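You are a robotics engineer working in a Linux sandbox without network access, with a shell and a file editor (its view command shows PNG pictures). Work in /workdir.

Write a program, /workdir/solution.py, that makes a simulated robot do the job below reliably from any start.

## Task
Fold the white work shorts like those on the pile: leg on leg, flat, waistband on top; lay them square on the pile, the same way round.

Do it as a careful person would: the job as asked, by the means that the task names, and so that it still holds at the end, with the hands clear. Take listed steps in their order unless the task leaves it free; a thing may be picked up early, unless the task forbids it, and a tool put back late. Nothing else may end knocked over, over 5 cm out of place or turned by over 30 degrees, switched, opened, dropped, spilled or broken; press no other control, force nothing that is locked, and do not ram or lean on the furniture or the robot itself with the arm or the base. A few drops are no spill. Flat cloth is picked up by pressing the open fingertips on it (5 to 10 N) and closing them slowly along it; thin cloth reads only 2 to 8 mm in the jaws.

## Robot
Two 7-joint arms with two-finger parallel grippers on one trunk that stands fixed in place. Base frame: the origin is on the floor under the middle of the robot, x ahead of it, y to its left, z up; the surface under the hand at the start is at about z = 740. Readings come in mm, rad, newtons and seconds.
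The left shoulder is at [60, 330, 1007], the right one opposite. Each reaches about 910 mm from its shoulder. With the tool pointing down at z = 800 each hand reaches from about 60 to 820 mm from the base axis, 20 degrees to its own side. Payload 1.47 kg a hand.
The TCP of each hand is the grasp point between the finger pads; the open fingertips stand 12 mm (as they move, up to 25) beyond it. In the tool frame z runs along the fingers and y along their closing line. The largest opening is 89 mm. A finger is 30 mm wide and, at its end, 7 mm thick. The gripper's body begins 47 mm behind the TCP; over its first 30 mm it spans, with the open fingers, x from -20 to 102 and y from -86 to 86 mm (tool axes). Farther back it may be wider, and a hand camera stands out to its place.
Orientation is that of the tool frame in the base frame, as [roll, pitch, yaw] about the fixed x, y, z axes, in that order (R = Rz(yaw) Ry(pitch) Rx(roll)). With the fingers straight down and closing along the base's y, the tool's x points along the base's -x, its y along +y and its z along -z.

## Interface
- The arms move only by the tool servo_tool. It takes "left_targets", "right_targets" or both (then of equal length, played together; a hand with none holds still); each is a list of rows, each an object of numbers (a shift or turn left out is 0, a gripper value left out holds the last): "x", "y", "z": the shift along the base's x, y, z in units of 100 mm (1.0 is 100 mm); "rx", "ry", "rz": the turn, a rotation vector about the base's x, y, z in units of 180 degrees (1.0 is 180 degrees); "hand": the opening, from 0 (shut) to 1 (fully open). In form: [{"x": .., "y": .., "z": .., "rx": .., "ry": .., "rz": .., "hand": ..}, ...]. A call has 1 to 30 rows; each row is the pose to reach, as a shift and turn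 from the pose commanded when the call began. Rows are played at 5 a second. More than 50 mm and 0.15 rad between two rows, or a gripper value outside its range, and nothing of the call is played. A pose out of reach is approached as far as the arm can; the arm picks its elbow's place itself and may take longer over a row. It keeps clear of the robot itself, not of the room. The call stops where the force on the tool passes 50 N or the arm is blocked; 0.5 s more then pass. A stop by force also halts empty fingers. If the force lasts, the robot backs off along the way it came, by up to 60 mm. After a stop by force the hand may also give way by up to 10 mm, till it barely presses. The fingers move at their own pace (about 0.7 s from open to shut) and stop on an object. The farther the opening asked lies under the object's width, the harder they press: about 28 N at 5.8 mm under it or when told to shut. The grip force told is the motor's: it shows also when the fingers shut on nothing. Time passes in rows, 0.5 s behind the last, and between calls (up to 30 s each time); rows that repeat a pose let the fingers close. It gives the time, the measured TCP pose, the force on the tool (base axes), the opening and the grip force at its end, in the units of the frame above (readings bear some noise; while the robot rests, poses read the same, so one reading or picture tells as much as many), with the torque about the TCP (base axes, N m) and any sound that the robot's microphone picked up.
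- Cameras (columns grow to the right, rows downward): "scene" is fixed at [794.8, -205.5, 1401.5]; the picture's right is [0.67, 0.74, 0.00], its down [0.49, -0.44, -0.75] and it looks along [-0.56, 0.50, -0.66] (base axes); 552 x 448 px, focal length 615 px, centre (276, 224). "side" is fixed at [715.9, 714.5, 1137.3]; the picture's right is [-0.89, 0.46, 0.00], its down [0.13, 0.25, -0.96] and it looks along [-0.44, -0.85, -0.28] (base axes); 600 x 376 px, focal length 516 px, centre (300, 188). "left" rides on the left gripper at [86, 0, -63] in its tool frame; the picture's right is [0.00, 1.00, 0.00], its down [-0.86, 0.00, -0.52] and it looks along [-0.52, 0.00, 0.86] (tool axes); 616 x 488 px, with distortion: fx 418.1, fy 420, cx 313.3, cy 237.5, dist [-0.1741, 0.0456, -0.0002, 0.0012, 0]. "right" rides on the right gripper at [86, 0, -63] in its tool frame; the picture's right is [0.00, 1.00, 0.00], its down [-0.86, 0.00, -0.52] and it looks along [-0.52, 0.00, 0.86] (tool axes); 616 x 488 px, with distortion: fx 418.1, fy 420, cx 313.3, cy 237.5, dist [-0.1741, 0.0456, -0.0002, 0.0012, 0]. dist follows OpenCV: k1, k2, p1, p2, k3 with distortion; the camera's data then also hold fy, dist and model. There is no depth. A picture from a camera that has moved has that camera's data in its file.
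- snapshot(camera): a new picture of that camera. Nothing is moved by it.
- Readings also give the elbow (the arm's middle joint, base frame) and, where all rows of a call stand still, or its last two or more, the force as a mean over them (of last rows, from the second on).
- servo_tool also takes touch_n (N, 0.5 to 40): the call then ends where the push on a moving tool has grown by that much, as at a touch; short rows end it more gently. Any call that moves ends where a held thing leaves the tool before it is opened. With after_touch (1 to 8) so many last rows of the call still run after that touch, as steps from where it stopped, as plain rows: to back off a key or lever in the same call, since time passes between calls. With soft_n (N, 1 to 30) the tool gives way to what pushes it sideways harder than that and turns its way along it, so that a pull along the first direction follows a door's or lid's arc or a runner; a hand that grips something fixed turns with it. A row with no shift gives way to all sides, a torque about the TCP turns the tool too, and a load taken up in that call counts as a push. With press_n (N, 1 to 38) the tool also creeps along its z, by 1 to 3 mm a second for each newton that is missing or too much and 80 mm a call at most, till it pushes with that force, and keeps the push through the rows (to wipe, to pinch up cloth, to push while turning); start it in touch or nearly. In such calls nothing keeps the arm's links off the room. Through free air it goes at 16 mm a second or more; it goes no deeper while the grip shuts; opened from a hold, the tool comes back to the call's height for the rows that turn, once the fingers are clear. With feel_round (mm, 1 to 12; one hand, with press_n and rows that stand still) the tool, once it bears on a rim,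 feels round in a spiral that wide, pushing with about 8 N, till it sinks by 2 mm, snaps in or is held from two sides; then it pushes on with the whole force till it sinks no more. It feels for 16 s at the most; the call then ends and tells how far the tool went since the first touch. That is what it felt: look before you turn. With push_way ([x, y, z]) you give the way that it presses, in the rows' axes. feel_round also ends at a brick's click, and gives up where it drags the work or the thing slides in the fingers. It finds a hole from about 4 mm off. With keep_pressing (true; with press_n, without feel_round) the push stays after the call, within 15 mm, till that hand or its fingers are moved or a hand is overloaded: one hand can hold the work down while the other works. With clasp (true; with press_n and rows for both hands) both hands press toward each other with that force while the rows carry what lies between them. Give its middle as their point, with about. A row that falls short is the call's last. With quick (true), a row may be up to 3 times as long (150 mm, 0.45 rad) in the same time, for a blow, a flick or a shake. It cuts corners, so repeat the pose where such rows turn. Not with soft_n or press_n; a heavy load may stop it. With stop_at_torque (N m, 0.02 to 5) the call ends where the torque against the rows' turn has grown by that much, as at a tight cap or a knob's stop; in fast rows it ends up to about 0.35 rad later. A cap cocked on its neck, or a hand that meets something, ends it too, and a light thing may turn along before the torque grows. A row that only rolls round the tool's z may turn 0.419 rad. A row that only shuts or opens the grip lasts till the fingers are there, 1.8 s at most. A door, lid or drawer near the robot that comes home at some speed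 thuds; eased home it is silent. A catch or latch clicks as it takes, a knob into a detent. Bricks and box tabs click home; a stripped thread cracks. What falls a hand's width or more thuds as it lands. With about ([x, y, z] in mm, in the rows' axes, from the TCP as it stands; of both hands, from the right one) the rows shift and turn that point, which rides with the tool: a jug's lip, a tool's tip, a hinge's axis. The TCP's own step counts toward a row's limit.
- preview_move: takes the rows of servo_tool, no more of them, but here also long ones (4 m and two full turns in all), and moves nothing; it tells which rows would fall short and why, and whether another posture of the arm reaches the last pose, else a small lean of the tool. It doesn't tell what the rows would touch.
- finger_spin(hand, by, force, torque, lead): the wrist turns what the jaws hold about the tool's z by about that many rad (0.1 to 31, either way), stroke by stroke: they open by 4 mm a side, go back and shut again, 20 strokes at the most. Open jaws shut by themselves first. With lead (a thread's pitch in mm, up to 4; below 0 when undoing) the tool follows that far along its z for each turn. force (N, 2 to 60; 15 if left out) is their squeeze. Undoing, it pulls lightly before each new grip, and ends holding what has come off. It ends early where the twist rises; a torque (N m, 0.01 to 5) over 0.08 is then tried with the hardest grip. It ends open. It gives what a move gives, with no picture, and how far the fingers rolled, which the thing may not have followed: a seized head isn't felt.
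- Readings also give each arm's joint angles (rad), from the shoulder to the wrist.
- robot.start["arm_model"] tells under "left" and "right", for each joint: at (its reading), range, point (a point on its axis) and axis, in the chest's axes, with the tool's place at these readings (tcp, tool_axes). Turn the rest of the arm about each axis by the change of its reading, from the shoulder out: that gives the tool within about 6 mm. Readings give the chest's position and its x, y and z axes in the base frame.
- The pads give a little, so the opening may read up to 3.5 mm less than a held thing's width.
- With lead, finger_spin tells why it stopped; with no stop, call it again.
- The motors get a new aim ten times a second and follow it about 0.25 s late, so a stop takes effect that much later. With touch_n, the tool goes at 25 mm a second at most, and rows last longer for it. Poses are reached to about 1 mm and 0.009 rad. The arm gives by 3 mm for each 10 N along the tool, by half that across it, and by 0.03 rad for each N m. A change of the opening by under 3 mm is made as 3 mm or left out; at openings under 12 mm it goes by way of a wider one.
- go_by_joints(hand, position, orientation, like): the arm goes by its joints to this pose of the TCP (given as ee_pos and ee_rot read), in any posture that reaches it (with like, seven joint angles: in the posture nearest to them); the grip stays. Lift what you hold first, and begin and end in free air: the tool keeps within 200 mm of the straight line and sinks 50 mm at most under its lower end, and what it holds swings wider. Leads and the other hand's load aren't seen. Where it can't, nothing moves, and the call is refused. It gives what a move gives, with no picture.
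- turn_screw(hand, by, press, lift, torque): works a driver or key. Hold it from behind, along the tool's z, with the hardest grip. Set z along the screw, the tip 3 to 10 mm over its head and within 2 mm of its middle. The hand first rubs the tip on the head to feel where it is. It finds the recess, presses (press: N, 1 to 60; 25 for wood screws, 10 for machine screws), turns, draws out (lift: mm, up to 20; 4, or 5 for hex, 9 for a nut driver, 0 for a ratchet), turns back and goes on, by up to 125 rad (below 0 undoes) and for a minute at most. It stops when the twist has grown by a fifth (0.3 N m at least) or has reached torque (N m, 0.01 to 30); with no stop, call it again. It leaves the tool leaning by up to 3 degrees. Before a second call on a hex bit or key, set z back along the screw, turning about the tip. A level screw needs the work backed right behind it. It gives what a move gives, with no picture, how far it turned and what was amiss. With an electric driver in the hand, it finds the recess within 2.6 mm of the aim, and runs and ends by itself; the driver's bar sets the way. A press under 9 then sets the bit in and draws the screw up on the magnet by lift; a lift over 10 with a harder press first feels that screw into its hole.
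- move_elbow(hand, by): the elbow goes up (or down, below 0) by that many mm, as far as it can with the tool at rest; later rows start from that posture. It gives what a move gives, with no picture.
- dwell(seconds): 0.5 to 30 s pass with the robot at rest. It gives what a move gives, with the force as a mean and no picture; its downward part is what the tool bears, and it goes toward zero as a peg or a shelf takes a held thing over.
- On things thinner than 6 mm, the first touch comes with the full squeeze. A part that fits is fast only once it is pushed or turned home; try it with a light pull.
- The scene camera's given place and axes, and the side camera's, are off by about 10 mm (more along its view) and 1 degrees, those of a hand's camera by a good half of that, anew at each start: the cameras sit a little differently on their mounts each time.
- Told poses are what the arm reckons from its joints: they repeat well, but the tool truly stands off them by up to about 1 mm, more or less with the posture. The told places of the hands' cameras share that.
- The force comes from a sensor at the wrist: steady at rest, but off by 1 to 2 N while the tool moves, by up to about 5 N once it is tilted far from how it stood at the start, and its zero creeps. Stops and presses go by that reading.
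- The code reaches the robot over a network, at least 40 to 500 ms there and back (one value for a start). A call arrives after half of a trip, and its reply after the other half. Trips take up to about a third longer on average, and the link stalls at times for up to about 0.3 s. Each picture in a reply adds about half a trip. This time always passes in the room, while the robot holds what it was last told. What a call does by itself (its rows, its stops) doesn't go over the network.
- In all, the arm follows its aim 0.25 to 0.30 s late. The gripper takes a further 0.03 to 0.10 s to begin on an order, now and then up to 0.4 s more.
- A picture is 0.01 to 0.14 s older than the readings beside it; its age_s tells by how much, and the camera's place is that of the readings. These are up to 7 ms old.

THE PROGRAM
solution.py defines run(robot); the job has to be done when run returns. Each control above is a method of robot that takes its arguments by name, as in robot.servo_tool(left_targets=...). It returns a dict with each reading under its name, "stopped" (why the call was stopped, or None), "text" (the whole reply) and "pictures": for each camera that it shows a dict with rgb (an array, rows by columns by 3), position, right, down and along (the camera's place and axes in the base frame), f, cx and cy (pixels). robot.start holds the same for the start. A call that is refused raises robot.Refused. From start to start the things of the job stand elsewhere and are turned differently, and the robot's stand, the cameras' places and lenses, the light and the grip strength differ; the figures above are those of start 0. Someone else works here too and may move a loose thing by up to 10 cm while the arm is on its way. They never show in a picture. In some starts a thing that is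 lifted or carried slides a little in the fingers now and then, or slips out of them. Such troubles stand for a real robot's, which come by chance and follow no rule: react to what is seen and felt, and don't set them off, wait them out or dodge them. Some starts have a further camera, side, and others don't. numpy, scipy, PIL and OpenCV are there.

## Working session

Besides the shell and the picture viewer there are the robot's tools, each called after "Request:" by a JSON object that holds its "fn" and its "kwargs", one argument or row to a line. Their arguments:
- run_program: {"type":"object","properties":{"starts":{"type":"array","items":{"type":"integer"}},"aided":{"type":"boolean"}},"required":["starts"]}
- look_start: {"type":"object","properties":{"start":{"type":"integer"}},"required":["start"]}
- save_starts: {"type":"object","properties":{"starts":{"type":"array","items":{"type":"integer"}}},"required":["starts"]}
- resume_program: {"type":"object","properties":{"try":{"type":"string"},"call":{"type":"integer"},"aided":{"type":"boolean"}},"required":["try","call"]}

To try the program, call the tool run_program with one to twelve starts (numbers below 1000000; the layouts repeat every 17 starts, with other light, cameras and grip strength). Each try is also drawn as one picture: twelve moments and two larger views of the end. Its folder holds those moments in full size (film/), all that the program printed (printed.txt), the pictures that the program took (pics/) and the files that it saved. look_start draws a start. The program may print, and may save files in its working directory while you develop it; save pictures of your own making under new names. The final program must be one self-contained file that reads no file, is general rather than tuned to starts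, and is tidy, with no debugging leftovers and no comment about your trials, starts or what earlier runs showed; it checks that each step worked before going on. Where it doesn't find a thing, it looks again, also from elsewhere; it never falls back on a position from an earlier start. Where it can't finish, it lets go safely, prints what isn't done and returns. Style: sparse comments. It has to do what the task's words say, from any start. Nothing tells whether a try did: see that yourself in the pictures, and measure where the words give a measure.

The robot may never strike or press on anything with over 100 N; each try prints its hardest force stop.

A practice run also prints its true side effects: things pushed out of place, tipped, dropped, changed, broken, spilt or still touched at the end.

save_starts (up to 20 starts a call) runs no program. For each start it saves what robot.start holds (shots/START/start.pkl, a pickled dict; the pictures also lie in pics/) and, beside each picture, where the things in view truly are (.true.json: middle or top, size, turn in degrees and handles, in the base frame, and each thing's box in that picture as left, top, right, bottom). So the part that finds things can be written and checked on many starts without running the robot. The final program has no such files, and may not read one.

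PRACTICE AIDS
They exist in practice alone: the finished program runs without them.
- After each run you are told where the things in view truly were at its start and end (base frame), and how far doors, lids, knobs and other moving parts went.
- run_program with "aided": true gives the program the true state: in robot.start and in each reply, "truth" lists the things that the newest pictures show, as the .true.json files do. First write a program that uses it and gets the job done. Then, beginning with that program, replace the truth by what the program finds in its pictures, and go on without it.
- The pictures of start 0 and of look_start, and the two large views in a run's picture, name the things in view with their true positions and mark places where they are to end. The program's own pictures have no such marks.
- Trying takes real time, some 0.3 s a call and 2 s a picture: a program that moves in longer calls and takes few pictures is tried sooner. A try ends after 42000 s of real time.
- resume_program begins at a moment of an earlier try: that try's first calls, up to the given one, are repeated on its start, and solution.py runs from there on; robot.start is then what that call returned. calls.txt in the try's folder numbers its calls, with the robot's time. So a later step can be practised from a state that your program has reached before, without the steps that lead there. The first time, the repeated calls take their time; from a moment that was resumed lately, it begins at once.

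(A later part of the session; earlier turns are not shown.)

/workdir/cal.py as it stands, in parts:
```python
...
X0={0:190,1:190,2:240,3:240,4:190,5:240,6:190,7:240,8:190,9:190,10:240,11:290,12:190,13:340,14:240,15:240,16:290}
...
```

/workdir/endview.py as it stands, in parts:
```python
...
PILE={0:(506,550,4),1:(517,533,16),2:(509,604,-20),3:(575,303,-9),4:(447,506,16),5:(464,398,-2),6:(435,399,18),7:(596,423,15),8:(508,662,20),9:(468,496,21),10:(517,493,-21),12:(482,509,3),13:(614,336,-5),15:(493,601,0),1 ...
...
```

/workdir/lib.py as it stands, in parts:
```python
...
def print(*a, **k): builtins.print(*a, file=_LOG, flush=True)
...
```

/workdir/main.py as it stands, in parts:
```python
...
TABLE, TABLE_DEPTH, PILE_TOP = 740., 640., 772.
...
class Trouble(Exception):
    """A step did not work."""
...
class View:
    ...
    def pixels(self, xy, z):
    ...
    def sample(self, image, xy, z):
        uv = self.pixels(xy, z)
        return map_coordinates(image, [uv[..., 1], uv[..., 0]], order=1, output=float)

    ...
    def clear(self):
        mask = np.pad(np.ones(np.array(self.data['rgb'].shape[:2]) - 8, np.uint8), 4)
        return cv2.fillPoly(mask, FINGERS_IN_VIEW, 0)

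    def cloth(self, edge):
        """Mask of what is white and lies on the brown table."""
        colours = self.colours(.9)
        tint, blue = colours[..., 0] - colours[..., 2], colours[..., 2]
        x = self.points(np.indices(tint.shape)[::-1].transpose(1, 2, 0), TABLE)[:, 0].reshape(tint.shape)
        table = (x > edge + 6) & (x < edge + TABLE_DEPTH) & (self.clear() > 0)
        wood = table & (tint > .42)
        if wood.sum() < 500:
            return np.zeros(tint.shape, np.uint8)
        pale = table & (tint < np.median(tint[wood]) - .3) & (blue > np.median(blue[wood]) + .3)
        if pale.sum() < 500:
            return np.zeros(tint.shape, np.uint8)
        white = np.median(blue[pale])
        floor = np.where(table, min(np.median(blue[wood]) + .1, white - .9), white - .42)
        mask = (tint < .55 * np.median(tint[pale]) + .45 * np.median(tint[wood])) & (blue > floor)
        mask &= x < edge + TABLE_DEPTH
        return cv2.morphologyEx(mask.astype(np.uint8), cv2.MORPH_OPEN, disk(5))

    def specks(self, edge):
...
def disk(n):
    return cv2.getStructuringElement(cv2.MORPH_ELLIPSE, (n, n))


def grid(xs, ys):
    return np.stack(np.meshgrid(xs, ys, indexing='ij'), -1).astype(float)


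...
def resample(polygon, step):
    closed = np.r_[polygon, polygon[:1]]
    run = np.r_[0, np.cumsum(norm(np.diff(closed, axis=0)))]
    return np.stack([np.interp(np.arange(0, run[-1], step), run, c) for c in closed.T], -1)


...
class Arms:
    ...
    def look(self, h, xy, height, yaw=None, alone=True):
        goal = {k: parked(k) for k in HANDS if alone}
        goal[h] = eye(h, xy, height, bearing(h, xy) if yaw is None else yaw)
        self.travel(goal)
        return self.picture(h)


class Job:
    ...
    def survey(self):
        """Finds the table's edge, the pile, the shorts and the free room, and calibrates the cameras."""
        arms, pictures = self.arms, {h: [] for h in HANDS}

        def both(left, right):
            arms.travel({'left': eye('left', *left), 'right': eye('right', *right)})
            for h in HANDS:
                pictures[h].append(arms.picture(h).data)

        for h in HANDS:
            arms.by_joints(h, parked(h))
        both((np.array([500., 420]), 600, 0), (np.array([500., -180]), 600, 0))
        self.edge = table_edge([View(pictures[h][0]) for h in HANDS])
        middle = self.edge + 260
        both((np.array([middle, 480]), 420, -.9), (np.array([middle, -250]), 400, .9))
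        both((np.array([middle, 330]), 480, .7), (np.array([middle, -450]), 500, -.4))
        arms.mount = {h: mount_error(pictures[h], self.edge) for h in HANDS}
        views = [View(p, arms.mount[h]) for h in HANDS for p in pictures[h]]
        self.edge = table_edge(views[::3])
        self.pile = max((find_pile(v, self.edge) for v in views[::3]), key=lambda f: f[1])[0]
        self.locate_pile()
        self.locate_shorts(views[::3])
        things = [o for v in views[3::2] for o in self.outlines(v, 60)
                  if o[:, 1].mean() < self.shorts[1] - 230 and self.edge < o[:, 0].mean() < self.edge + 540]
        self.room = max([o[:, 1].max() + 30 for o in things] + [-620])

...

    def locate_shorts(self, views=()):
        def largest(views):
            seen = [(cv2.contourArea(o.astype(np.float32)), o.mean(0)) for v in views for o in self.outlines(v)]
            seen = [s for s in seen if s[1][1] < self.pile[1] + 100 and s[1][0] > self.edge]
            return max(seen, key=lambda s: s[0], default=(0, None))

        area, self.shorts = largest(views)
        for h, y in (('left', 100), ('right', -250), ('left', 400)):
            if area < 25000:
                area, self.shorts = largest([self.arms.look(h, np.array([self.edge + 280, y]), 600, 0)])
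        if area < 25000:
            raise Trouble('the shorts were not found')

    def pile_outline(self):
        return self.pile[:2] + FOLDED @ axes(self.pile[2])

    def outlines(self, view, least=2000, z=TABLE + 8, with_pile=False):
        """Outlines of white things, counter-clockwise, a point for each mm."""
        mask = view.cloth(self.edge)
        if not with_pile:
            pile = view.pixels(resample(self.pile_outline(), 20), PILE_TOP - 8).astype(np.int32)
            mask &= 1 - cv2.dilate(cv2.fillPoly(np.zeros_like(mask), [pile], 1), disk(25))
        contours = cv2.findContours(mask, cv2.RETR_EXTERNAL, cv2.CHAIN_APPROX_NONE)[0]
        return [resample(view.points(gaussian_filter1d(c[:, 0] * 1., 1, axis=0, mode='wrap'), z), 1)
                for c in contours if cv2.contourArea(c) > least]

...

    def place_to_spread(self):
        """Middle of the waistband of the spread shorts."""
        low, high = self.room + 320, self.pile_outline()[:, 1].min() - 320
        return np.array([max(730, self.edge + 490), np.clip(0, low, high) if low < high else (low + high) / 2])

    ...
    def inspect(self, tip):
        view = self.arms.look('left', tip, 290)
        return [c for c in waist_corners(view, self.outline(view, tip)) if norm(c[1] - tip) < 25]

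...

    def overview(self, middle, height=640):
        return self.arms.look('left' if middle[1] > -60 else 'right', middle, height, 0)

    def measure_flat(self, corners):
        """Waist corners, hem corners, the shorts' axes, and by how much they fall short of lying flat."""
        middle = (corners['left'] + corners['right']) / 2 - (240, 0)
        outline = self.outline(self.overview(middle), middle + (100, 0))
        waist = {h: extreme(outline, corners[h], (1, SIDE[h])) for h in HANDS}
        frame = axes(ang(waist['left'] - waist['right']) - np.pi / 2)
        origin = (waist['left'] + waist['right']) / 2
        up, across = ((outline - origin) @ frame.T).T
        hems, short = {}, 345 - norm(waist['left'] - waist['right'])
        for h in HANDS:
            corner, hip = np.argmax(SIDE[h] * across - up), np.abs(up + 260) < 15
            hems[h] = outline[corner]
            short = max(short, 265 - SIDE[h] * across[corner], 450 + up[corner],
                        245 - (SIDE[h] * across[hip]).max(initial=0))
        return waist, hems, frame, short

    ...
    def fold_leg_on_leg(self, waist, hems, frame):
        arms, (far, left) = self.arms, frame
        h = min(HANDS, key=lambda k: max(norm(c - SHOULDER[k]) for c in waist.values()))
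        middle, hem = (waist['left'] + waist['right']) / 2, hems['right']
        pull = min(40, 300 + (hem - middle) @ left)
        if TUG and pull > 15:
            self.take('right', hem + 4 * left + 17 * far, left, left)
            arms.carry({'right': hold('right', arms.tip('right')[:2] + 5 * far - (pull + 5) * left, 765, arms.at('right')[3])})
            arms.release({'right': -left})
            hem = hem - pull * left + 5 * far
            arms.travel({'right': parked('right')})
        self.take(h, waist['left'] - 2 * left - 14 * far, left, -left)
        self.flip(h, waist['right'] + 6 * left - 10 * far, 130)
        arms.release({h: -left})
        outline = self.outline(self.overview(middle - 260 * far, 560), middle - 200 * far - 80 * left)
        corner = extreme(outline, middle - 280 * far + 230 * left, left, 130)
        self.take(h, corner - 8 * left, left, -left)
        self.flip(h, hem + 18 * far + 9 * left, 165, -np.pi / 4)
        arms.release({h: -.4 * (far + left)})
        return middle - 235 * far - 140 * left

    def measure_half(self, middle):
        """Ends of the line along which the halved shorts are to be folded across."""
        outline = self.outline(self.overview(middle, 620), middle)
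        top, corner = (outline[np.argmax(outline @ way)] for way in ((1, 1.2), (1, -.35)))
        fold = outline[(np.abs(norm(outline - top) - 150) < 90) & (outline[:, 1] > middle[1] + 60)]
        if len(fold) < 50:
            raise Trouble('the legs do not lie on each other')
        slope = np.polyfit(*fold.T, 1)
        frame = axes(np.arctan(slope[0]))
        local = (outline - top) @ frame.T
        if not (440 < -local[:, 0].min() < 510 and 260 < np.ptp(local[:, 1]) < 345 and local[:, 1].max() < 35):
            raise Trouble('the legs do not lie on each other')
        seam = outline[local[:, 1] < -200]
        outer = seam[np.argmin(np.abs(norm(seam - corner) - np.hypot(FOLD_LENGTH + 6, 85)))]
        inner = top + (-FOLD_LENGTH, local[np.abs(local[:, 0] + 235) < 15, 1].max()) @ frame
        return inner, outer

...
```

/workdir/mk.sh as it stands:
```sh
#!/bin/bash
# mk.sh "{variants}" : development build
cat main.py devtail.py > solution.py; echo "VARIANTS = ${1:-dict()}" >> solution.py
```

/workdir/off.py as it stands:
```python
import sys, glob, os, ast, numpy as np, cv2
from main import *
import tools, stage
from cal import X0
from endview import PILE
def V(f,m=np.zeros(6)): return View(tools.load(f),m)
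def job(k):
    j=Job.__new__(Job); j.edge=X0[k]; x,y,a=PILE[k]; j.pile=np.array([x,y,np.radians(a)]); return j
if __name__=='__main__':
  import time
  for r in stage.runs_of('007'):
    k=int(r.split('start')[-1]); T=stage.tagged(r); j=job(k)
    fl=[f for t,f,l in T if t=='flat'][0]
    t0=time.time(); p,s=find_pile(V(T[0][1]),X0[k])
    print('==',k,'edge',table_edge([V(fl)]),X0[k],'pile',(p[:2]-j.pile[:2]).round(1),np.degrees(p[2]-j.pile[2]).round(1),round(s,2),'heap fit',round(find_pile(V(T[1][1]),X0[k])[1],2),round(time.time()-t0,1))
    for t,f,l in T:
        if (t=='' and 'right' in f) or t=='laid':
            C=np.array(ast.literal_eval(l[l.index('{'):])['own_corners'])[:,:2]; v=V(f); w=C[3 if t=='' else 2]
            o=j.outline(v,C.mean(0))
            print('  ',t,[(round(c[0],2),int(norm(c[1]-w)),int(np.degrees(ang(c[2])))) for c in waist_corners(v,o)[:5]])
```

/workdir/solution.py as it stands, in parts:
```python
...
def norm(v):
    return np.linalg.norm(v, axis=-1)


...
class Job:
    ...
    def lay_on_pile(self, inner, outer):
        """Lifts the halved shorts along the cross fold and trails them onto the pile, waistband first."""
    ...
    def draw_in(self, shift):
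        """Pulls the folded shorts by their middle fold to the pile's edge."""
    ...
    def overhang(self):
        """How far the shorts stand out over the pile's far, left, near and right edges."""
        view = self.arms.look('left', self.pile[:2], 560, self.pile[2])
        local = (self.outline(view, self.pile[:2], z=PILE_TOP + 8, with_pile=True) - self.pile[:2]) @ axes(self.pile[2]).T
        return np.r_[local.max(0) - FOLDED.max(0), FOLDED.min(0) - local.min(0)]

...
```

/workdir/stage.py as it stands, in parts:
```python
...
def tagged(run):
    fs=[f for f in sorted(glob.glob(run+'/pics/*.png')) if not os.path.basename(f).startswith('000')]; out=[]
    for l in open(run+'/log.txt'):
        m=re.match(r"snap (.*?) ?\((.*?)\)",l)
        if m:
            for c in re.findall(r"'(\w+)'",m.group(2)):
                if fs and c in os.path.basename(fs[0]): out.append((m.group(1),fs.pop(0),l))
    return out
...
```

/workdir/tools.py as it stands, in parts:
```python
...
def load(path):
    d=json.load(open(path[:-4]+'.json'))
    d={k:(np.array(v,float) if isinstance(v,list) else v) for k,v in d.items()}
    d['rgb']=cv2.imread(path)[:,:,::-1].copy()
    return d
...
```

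```bash
cd /workdir && python - <<'EOF'
s=open('main.py').read()
def rep(a,b,n=1):
    global s
    assert s.count(a)>=1,a
    if n: assert s.count(a)==n,(a,s.count(a))
    s=s.replace(a,b)
rep("""        mask &= x < edge + TABLE_DEPTH
        return cv2.morphologyEx(mask.astype(np.uint8), cv2.MORPH_OPEN, disk(5))
""","""        mask &= (x > edge - 45) & (x < edge + TABLE_DEPTH) & (cv2.dilate(self.clear(), disk(7)) > 0)
        return cv2.morphologyEx(mask.astype(np.uint8), cv2.MORPH_OPEN, disk(5))
""")
a=s.index("    def outlines(self, view"); b=s.index("    def place_to_spread")
s=s[:a]+'''    def outlines(self, views, least=3000, z=TABLE + 8, with_pile=False):
        """Outlines of white things, counter-clockwise, a point for each mm."""
        origin = np.array([self.edge - 50, -850])
        spots, seen = origin + grid(np.arange(TABLE_DEPTH + 50), np.arange(1850)), 0
        for view in views:
            mask = view.cloth(self.edge)
            if not with_pile:
                pile = view.pixels(resample(self.pile_outline(), 20), PILE_TOP - 8).astype(np.int32)
                mask &= 1 - cv2.dilate(cv2.fillPoly(np.zeros_like(mask), [pile], 1), disk(25))
            seen = np.maximum(seen, view.sample(mask, spots, z))
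        contours = cv2.findContours((seen > .4).astype(np.uint8), cv2.RETR_EXTERNAL, cv2.CHAIN_APPROX_NONE)[0]
        return [resample(origin + gaussian_filter1d(c[:, 0, ::-1] * 1., 1, axis=0, mode='wrap'), 1)
                for c in contours if cv2.contourArea(c) > least]

    def outline(self, views, near, **options):
        seen = self.outlines(views, **options)
        if not seen:
            raise Trouble('the shorts are not in view')
        return max(seen, key=lambda o: cv2.pointPolygonTest(o.astype(np.float32), tuple(map(float, near)), True))

'''+s[b:]
rep("for v in views[3::2] for o in self.outlines(v, 60)","for o in self.outlines(views[3::2], 100)")
rep("for v in views for o in self.outlines(v)]","for o in self.outlines(views)]")
rep("self.outline(view, ","self.outline([view], ",0)
rep("""    def overview(self, middle, height=640):
        return self.arms.look('left' if middle[1] > -60 else 'right', middle, height, 0)
""","""    def overview(self, middle):
        h = 'left' if middle[1] > -60 else 'right'
        return [self.arms.look(h, middle + (x, 0), 560, 0) for x in (110, -130)]
""")
rep("self.overview(middle - 260 * far, 560)","self.overview(middle - 240 * far)")
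rep("self.overview(middle, 620)","self.overview(middle)")
rep("440 < -local[:, 0].min() < 510 and 260 < np.ptp(local[:, 1]) < 345 and local[:, 1].max() < 35","400 < -local[:, 0].min() < 530 and 240 < np.ptp(local[:, 1]) < 365 and local[:, 1].max() < 55")
rep("    def locate_shorts(self, views=()):\n        def largest(views):\n","    def locate_shorts(self, views):\n        def largest(views):\n")
open('main.py','w').write(s)
EOF
sed -i 's/o=j.outline(v,C.mean(0))/o=j.outline([v],C.mean(0))/' off.py
python off.py 2>&1 | head -50; python - <<'EOF'
import sys; sys.path.insert(0,'/workdir')
from off import *
j=job(7); T=stage.tagged('runs/007_start7'); o=j.outline([V(T[1][1])],(500,0)); print(len(o), (o[:,0]*np.roll(o[:,1],-1)-o[:,1]*np.roll(o[:,0],-1)).sum()/2)
EOF
```

```text
== 0 edge 188.0 190 pile [3.5 9.7] -0.9 0.62 heap fit 0.28 0.8
    [(np.float64(1.17), 13, -149), (np.float64(1.14), 13, 119), (np.float64(0.71), 98, 101), (np.float64(0.27), 230, 100), (np.float64(0.21), 98, -149)]
   laid [(np.float64(0.8), 16, 87), (np.float64(0.34), 239, -78), (np.float64(0.22), 16, -168), (np.float64(0.09), 239, 179)]
== 1 edge 194.0 190 pile [-0.7 -3.9] -1.4 0.88 heap fit 0.28 0.7
    [(np.float64(0.87), 20, -119), (np.float64(0.6), 20, 148), (np.float64(0.28), 223, 123), (np.float64(0.0), 223, 3)]
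   laid [(np.float64(0.18), 301, -67), (np.float64(0.03), 301, 30)]
   laid []
== 2 edge 254.0 240 pile [-0.5  7.3] -0.8 1.0 heap fit 0.29 0.8
    [(np.float64(0.81), 11, -118), (np.float64(0.31), 11, 148), (np.float64(0.19), 226, 125), (np.float64(0.0), 226, 5)]
   laid [(np.float64(0.25), 5, 143), (np.float64(0.21), 356, -96), (np.float64(0.14), 474, 102), (np.float64(0.09), 356, -24), (np.float64(0.05), 5, -129)]
== 3 edge 242.0 240 pile [2.4 2.9] -0.7 0.88 heap fit 0.28 0.7
    [(np.float64(1.21), 15, -140), (np.float64(0.74), 230, 102), (np.float64(0.57), 15, 127), (np.float64(0.01), 230, -6)]
   laid [(np.float64(0.61), 254, -81), (np.float64(0.08), 254, 163)]
   laid [(np.float64(1.3), 286, -99), (np.float64(0.07), 443, -54), (np.float64(0.06), 286, -12), (np.float64(0.04), 443, 56)]
   laid [(np.float64(0.01), 291, -83), (np.float64(0.01), 291, -29)]
== 4 edge 190.0 190 pile [-5. -9.] -0.1 0.86 heap fit 0.29 0.7
    [(np.float64(1.25), 10, -127), (np.float64(0.87), 10, 142), (np.float64(0.45), 91, 117), (np.float64(0.25), 229, 118), (np.float64(0.23), 91, -132)]
   laid [(np.float64(0.4), 4, 127), (np.float64(0.23), 322, -8), (np.float64(0.19), 293, 54), (np.float64(0.14), 4, -140), (np.float64(0.01), 322, -97)]
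== 5 edge 246.0 240 pile [0.9 0.1] -0.2 0.9 heap fit 0.27 0.7
    [(np.float64(0.93), 12, -139), (np.float64(0.5), 12, 130)]
   laid [(np.float64(0.09), 305, -7), (np.float64(0.08), 305, -96)]
== 7 edge 250.0 240 pile [0.6 0.8] -0.6 0.87 heap fit 0.23 0.6
    [(np.float64(0.89), 11, -153), (np.float64(0.84), 11, 115), (np.float64(0.2), 229, 95), (np.float64(0.0), 229, -28)]
   laid [(np.float64(0.32), 0, 116), (np.float64(0.09), 0, -145)]
== 8 edge 196.0 190 pile [-4.9  2.2] -1.3 0.92 heap fit 0.33 0.7
    [(np.float64(1.21), 15, -151), (np.float64(0.44), 221, 91), (np.float64(0.14), 15, 115), (np.float64(0.08), 221, -23)]
   laid [(np.float64(0.12), 8, 114), (np.float64(0.04), 8, -148), (np.float64(0.03), 422, 96), (np.float64(0.01), 422, 29)]
== 9 edge 188.0 190 pile [-8.7 -2. ] -1.2 0.85 heap fit 0.31 0.6
    [(np.float64(1.18), 16, -156), (np.float64(0.52), 94, 90), (np.float64(0.4), 16, 115), (np.float64(0.17), 224, 94), (np.float64(0.12), 94, -155)]
   laid [(np.float64(0.32), 4, 108), (np.float64(0.02), 4, -151)]
== 10 edge 244.0 240 pile [-2.3  4.5] -1.1 0.98 heap fit 0.35 0.8
    [(np.float64(0.93), 21, 162), (np.float64(0.27), 21, -105), (np.float64(0.21), 230, 143), (np.float64(0.0), 230, 19)]
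   laid [(np.float64(0.13), 264, -109), (np.float64(0.12), 264, -27), (np.float64(0.08), 288, -61), (np.float64(0.02), 288, -114)]
   laid [(np.float64(0.33), 475, 93), (np.float64(0.1), 300, -26), (np.float64(0.03), 300, -94), (np.float64(0.0), 475, 17)]
   laid [(np.float64(0.11), 479, 100), (np.float64(0.07), 275, -25), (np.float64(0.06), 275, -90), (np.float64(0.0), 479, 20)]
== 12 edge 202.0 190 pile [-1.  4.] -1.0 0.95 heap fit 0.39 0.7
    [(np.float64(1.27), 21, -140), (np.float64(0.57), 21, 130), (np.float64(0.42), 227, 104), (np.float64(0.02), 227, -11)]
   laid [(np.float64(0.34), 12, 113), (np.float64(0.14), 308, -20), (np.float64(0.03), 308, -97), (np.float64(0.01), 12, -150)]
== 15 edge 248.0 240 pile [-4.9  6.9] 0.2 0.97 heap fit 0.36 0.8
    [(np.float64(0.33), 231, 135), (np.float64(0.29), 12, 162), (np.float64(0.23), 12, -112), (np.float64(0.01), 231, 16)]
   laid [(np.float64(0.24), 10, 133), (np.float64(0.2), 470, 101), (np.float64(0.05), 470, 25), (np.float64(0.03), 10, -141)]
852 45145.6792115053
```

```bash
cd /workdir && ./mk.sh "dict(TOE=[0,.35,.7],TUG=[True,False])" && python dry2.py 2 9 8 10 2>&1 | grep -v "mount_error\|find_pile\|flip None"
```

```text
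Not done: the second corner of the waistband was not found.
= locate_pile None
= locate_shorts None
= survey None
= take_first_corner -0.81
= TROUBLE take_second_corner the second corner of the waistband was not found
= TROUBLE spread the second corner of the waistband was not found
= TROUBLE attempt the second corner of the waistband was not found
= let_go None

Not done: the shorts did not lie flat.
= locate_pile None
= locate_shorts None
= survey None
= take_first_corner -0.77
= take_second_corner 3.14
= lay_flat {left: [675.0, 222.0], right: [675.0, -182.0]}
= measure_flat [{left: [659.47, 190.46], right: [661.83, -157.28]}, {left: [281.42, 284.79], right: [283.92, -249.85]}, [[1.0, 0.01], [-0.01, 1.0]], 72.6]
= lay_flat {left: [675.0, 222.0], right: [675.0, -182.0]}
= measure_flat [{left: [659.47, 190.46], right: [661.83, -157.28]}, {left: [281.42, 284.79], right: [283.92, -249.85]}, [[1.0, 0.01], [-0.01, 1.0]], 72.6]
= lay_flat {left: [675.0, 222.0], right: [675.0, -182.0]}
= measure_flat [{left: [659.47, 190.46], right: [661.83, -157.28]}, {left: [281.42, 284.79], right: [283.92, -249.85]}, [[1.0, 0.01], [-0.01, 1.0]], 72.6]
= lay_flat {left: [675.0, 222.0], right: [675.0, -182.0]}
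= measure_flat [{left: [659.47, 190.46], right: [661.83, -157.28]}, {left: [281.42, 284.79], right: [283.92, -249.85]}, [[1.0, 0.01], [-0.01, 1.0]], 72.6]
= TROUBLE spread the shorts did not lie flat
= TROUBLE attempt the shorts did not lie flat
= let_go None

Not done: the second corner of the waistband was not found.
= locate_pile None
= locate_shorts None
= survey None
= take_first_corner 2.33
= TROUBLE take_second_corner the second corner of the waistband was not found
= TROUBLE spread the second corner of the waistband was not found
= TROUBLE attempt the second corner of the waistband was not found
= let_go None

Not done: the shorts did not lie flat.
= locate_pile None
= locate_shorts None
= survey None
= take_first_corner 0.81
= take_second_corner 3.14
= lay_flat {left: [725.0, 252.0], right: [725.0, -152.0]}
= measure_flat [{left: [724.77, 220.22], right: [721.41, -119.87]}, {left: [334.6, 324.74], right: [334.55, -234.72]}, [[1.0, -0.01], [0.01, 1.0]], 64.3]
= lay_flat {left: [725.0, 252.0], right: [725.0, -152.0]}
= measure_flat [{left: [724.77, 220.22], right: [721.41, -119.87]}, {left: [334.6, 324.74], right: [334.55, -234.72]}, [[1.0, -0.01], [0.01, 1.0]], 64.3]
= lay_flat {left: [725.0, 252.0], right: [725.0, -152.0]}
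= measure_flat [{left: [724.77, 220.22], right: [721.41, -119.87]}, {left: [334.6, 324.74], right: [334.55, -234.72]}, [[1.0, -0.01], [0.01, 1.0]], 64.3]
= lay_flat {left: [725.0, 252.0], right: [725.0, -152.0]}
= measure_flat [{left: [724.77, 220.22], right: [721.41, -119.87]}, {left: [334.6, 324.74], right: [334.55, -234.72]}, [[1.0, -0.01], [0.01, 1.0]], 64.3]
= TROUBLE spread the shorts did not lie flat
= TROUBLE attempt the shorts did not lie flat
= let_go None
```

```bash
cd /workdir && python dry2.py 9 >/dev/null; grep -n -B12 "take_second_corner 3.14" log.txt | cut -c1-420
```

```text
49-= take_first_corner -0.77
50-28 spread/take_second_corner servo t 22.2 real 3 | l [509, 43, 892] [-1.93, -0.0, 0.0] F0.0 w3 q[0.7, -0.3, -0.3, 2.0, -0.1, 1.4, -2.7]
51-29 spread/take_second_corner servo t 29.0 real 3 | l [605, 148, 1028] [-3.27, -0.06, -0.14] F0.0 w3 q[0.7, -0.3, -0.3, 2.0, -0.1, 1.4, -2.7]
52-30 spread/take_second_corner servo t 31.0 real 3 | l [593, 336, 879] [3.01, -0.24, -0.44] F0.0 w3 q[0.7, -0.3, -0.3, 2.0, -0.1, 1.4, -2.7]
53-31 spread/take_second_corner servo t 33.0 real 3 | r [551, 3, 1101] [0.6, 0.3, 0.2] F0.0 w89 q[1.5, -0.4, -0.9, 2.0, -0.3, 1.4, -2.4]
54-snap take_second_corner ('right',) {'pile': []}
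55-= waist_corners [[1.09, [363.4, 339.82], [-0.07, -1.0], [0.95, -0.31]], [0.32, [594.22, 162.4], [-0.32, 0.95], [-0.88, -0.48]], [0.07, [363.4, 339.82], [0.95, -0.31], [-0.07, -1.0]], [0.02, [594.22, 162.4], [-0.88, -0.48], [-0.32, 0.95]]]
56-33 take_second_corner/take servo t 34.8 real 4 | r [367, 318, 892] [1.26, 0.04, 0.11] F0.0 w48.95 q[1.5, -0.4, -0.9, 2.0, -0.3, 1.4, -2.4]
57-34 take_second_corner/take servo t 36.2 real 4 | r [368, 321, 786] [1.26, 0.02, 0.06] F0.0 w48.95 q[1.5, -0.4, -0.9, 2.0, -0.3, 1.4, -2.4]
58-35 take_second_corner/take servo t 38.6 real 4 | r [368, 321, 750] [1.26, 0.02, 0.06] F0.0 w48.95 q[1.5, -0.4, -0.9, 2.0, -0.3, 1.4, -2.4]
59-36 take_second_corner/take servo t 39.6 real 4 | r [368, 321, 750] [1.26, 0.02, 0.06] F0.0 w3 q[1.5, -0.4, -0.9, 2.0, -0.3, 1.4, -2.4]
60-= take None
61:= take_second_corner 3.14
```

```bash
cd /workdir && cat > dry3.py <<'EOF'
import sys, runpy, numpy as np, tools, stage, dry
from cal import X0
from endview import PILE
for k in map(int,sys.argv[1:]):
    G=runpy.run_path('solution.py'); G=G['run'].__globals__
    T=stage.tagged(f'runs/007_start{k}'); P={t or ('pile' if 'left' in f else 'heap' if 'right' in f else ''):f for t,f,l in T}
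    class D(dry.Dry):
        def snapshot(s,camera): return {'pictures':{camera:tools.load(P.get('laid on pile',P['pile']))},'text':'','stopped':None}
    j=G['Job'](G['_Robot'](D(k))); j.edge=X0[k]; x,y,a=PILE[k]; j.pile=np.array([x,y,np.radians(a)]); j.room=-400
    try:
        s=j.lay_on_pile(np.array([460.,0]),np.array([470.,-260]))
        if np.linalg.norm(s)>12: j.draw_in(s)
        j.overhang()
    except G['Trouble'] as e: print(e)
    print(k,''.join(l.split(' q[')[0][:200].rstrip()+' '+''.join(l.split('|')[2:]).split(' q[')[0]+'\n' for l in open('log.txt')))
EOF
python dry3.py 2 8
```

```text
2 1 lay_on_pile servo t 3.8 real 0 | l [461, -19, 892] [1.61, -0.0, -0.0] F0.0 w66.75  r [469, -238, 892] [1.61, 0.0, 0.0] F0.0 w66.75
2 lay_on_pile servo t 5.2 real 0 | l [461, -19, 786] [1.61, -0.0, -0.0] F0.0 w66.75  r [469, -238, 786] [1.61, -0.0, -0.0] F0.0 w66.75
3 lay_on_pile servo t 7.6 real 0 | l [461, -19, 750] [1.61, -0.0, -0.0] F0.0 w66.75 
4 lay_on_pile servo t 10.0 real 0 | r [469, -238, 750] [1.61, -0.0, -0.0] F0.0 w66.75 
5 lay_on_pile servo t 11.0 real 0 | l [461, -19, 750] [1.61, -0.0, -0.0] F0.0 w3  r [469, -238, 750] [1.61, -0.0, -0.0] F0.0 w3
6 lay_on_pile servo t 13.6 real 0 | l [501, -17, 1107] [1.61, -0.0, -0.0] F0.0 w3  r [509, -239, 1107] [1.61, -0.0, -0.0] F0.0 w3
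7 lay_on_pile servo t 17.4 real 0 | l [665, 630, 1094] [1.22, 0.16, 0.08] F0.0 w3  r [580, 406, 1077] [1.22, 0.76, 1.08] F0.0 w3
8 lay_on_pile servo t 20.6 real 0 | l [421, 728, 814] [1.22, 0.0, -0.0] F0.0 w3  r [339, 502, 805] [1.22, 0.3, 0.88] F0.0 w3
9 lay_on_pile servo t 21.6 real 0 | l [421, 728, 814] [1.22, 0.0, -0.0] F0.0 w35.6  r [339, 502, 805] [1.22, 0.3, 0.88] F0.0 w35.6
10 lay_on_pile servo t 23.0 real 0 | l [408, 732, 924] [1.22, 0.0, -0.0] F0.0 w35.6  r [326, 507, 915] [1.22, 0.3, 0.88] F0.0 w35.6
11 lay_on_pile servo t 24.8 real 0 | r [420, 50, 1022] [0.8, 0.0, 0.0] F0.0 w89 
= lay_on_pile [17.1, 46.98] 
12 draw_in servo t 26.8 real 0 | l [446, 600, 1211] [-0.35, 0.34, -0.12] F0.0 w89  r [370, -450, 1150] [-0.0, 0.5, 0.0] F0.0 w89
snap draw_in ('left',) {'pile': []} 
14 draw_in/take servo t 28.8 real 0 | l [534, 688, 924] [1.22, -0.0, -0.0] F0.0 w53.4 
15 draw_in/take servo t 30.2 real 0 | l [534, 688, 818] [1.22, 0.0, 0.0] F0.0 w53.4 
16 draw_in/take servo t 32.6 real 0 | l [534, 688, 782] [1.22, 0.0, 0.0] F0.0 w53.4 
17 draw_in/take servo t 33.6 real 0 | l [534, 688, 782] [1.22, 0.0, 0.0] F0.0 w3 
= take None 
18 draw_in servo t 35.6 real 0 | l [554, 743, 816] [1.22, 0.0, 0.0] F0.0 w3 
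19 draw_in servo t 36.6 real 0 | l [554, 743, 816] [1.22, 0.0, 0.0] F0.0 w35.6 
20 draw_in servo t 38.0 real 0 | l [559, 756, 926] [1.22, 0.0, 0.0] F0.0 w35.6 
= draw_in None 
21 overhang servo t 40.0 real 0 | l [454, 624, 1211] [-0.35, 0.34, -0.12] F0.0 w89  r [370, -450, 1150] [-0.0, 0.5, 0.0] F0.0 w89
snap overhang ('left',) {'pile': []} 
= overhang [4.42, -3.49, 26.78, 35.3] 

8 1 lay_on_pile servo t 2.0 real 0 | l [461, -19, 892] [1.61, -0.0, 0.0] F0.0 w66.75  r [469, -238, 892] [1.61, -0.0, -0.0] F0.0 w66.75
2 lay_on_pile servo t 3.4 real 0 | l [461, -19, 786] [1.61, -0.0, 0.0] F0.0 w66.75  r [469, -238, 786] [1.61, -0.0, -0.0] F0.0 w66.75
3 lay_on_pile servo t 5.8 real 0 | l [461, -19, 750] [1.61, -0.0, 0.0] F0.0 w66.75 
4 lay_on_pile servo t 8.2 real 0 | r [469, -238, 750] [1.61, -0.0, -0.0] F0.0 w66.75 
5 lay_on_pile servo t 9.2 real 0 | l [461, -19, 750] [1.61, -0.0, 0.0] F0.0 w3  r [469, -238, 750] [1.61, -0.0, -0.0] F0.0 w3
6 lay_on_pile servo t 11.8 real 5 | l [501, -17, 1107] [1.61, -0.0, 0.0] F0.0 w3  r [509, -239, 1107] [1.61, -0.0, -0.0] F0.0 w3
7 lay_on_pile servo t 15.4 real 5 | l [579, 583, 1093] [1.92, -0.0, 0.0] F0.0 w3  r [642, 358, 1076] [1.92, 0.85, 1.01] F0.0 w3
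8 lay_on_pile servo t 19.0 real 5 | l [318, 525, 789] [1.92, -0.0, 0.0] F0.0 w3  r [394, 316, 789] [1.92, 0.01, 0.03] F0.0 w3
9 lay_on_pile servo t 20.0 real 5 | l [318, 525, 789] [1.92, -0.0, 0.0] F0.0 w35.6  r [394, 316, 789] [1.92, 0.01, 0.03] F0.0 w35.6
10 lay_on_pile servo t 21.4 real 5 | l [305, 520, 899] [1.92, -0.0, 0.0] F0.0 w35.6  r [381, 310, 899] [1.92, 0.03, 0.05] F0.0 w35.6
11 lay_on_pile servo t 23.2 real 5 | r [420, 50, 1022] [0.8, -0.0, 0.0] F0.0 w89 
= lay_on_pile [25.57, 222.14] 
12 draw_in servo t 25.2 real 5 | l [440, 531, 1211] [0.35, 0.34, 0.12] F0.0 w89  r [370, -450, 1150] [0.0, 0.5, 0.0] F0.0 w89
snap draw_in ('left',) {'pile': []} 
14 draw_in/take servo t 27.2 real 5 | l [482, 587, 924] [1.92, -0.0, 0.0] F0.0 w53.4 
15 draw_in/take servo t 28.6 real 5 | l [482, 587, 818] [1.92, 0.0, -0.0] F0.0 w53.4 
16 draw_in/take servo t 31.0 real 5 | l [482, 587, 782] [1.92, 0.0, -0.0] F0.0 w53.4 
17 draw_in/take servo t 32.0 real 5 | l [482, 587, 782] [1.92, 0.0, -0.0] F0.0 w3 
= take None 
18 draw_in servo t 35.4 real 5 | l [509, 817, 816] [1.92, 0.0, -0.0] F0.0 w3 
19 draw_in servo t 36.4 real 5 | l [509, 817, 816] [1.92, 0.0, -0.0] F0.0 w35.6 
20 draw_in servo t 37.8 real 5 | l [504, 830, 926] [1.92, 0.0, -0.0] F0.0 w35.6 
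= draw_in None 
21 overhang servo t 39.8 real 5 | l [453, 642, 1211] [0.35, 0.34, 0.12] F0.0 w89  r [370, -450, 1150] [0.0, 0.5, 0.0] F0.0 w89
snap overhang ('left',) {'pile': []} 
= overhang [55.53, 83.94, 157.67, 66.75] 
```

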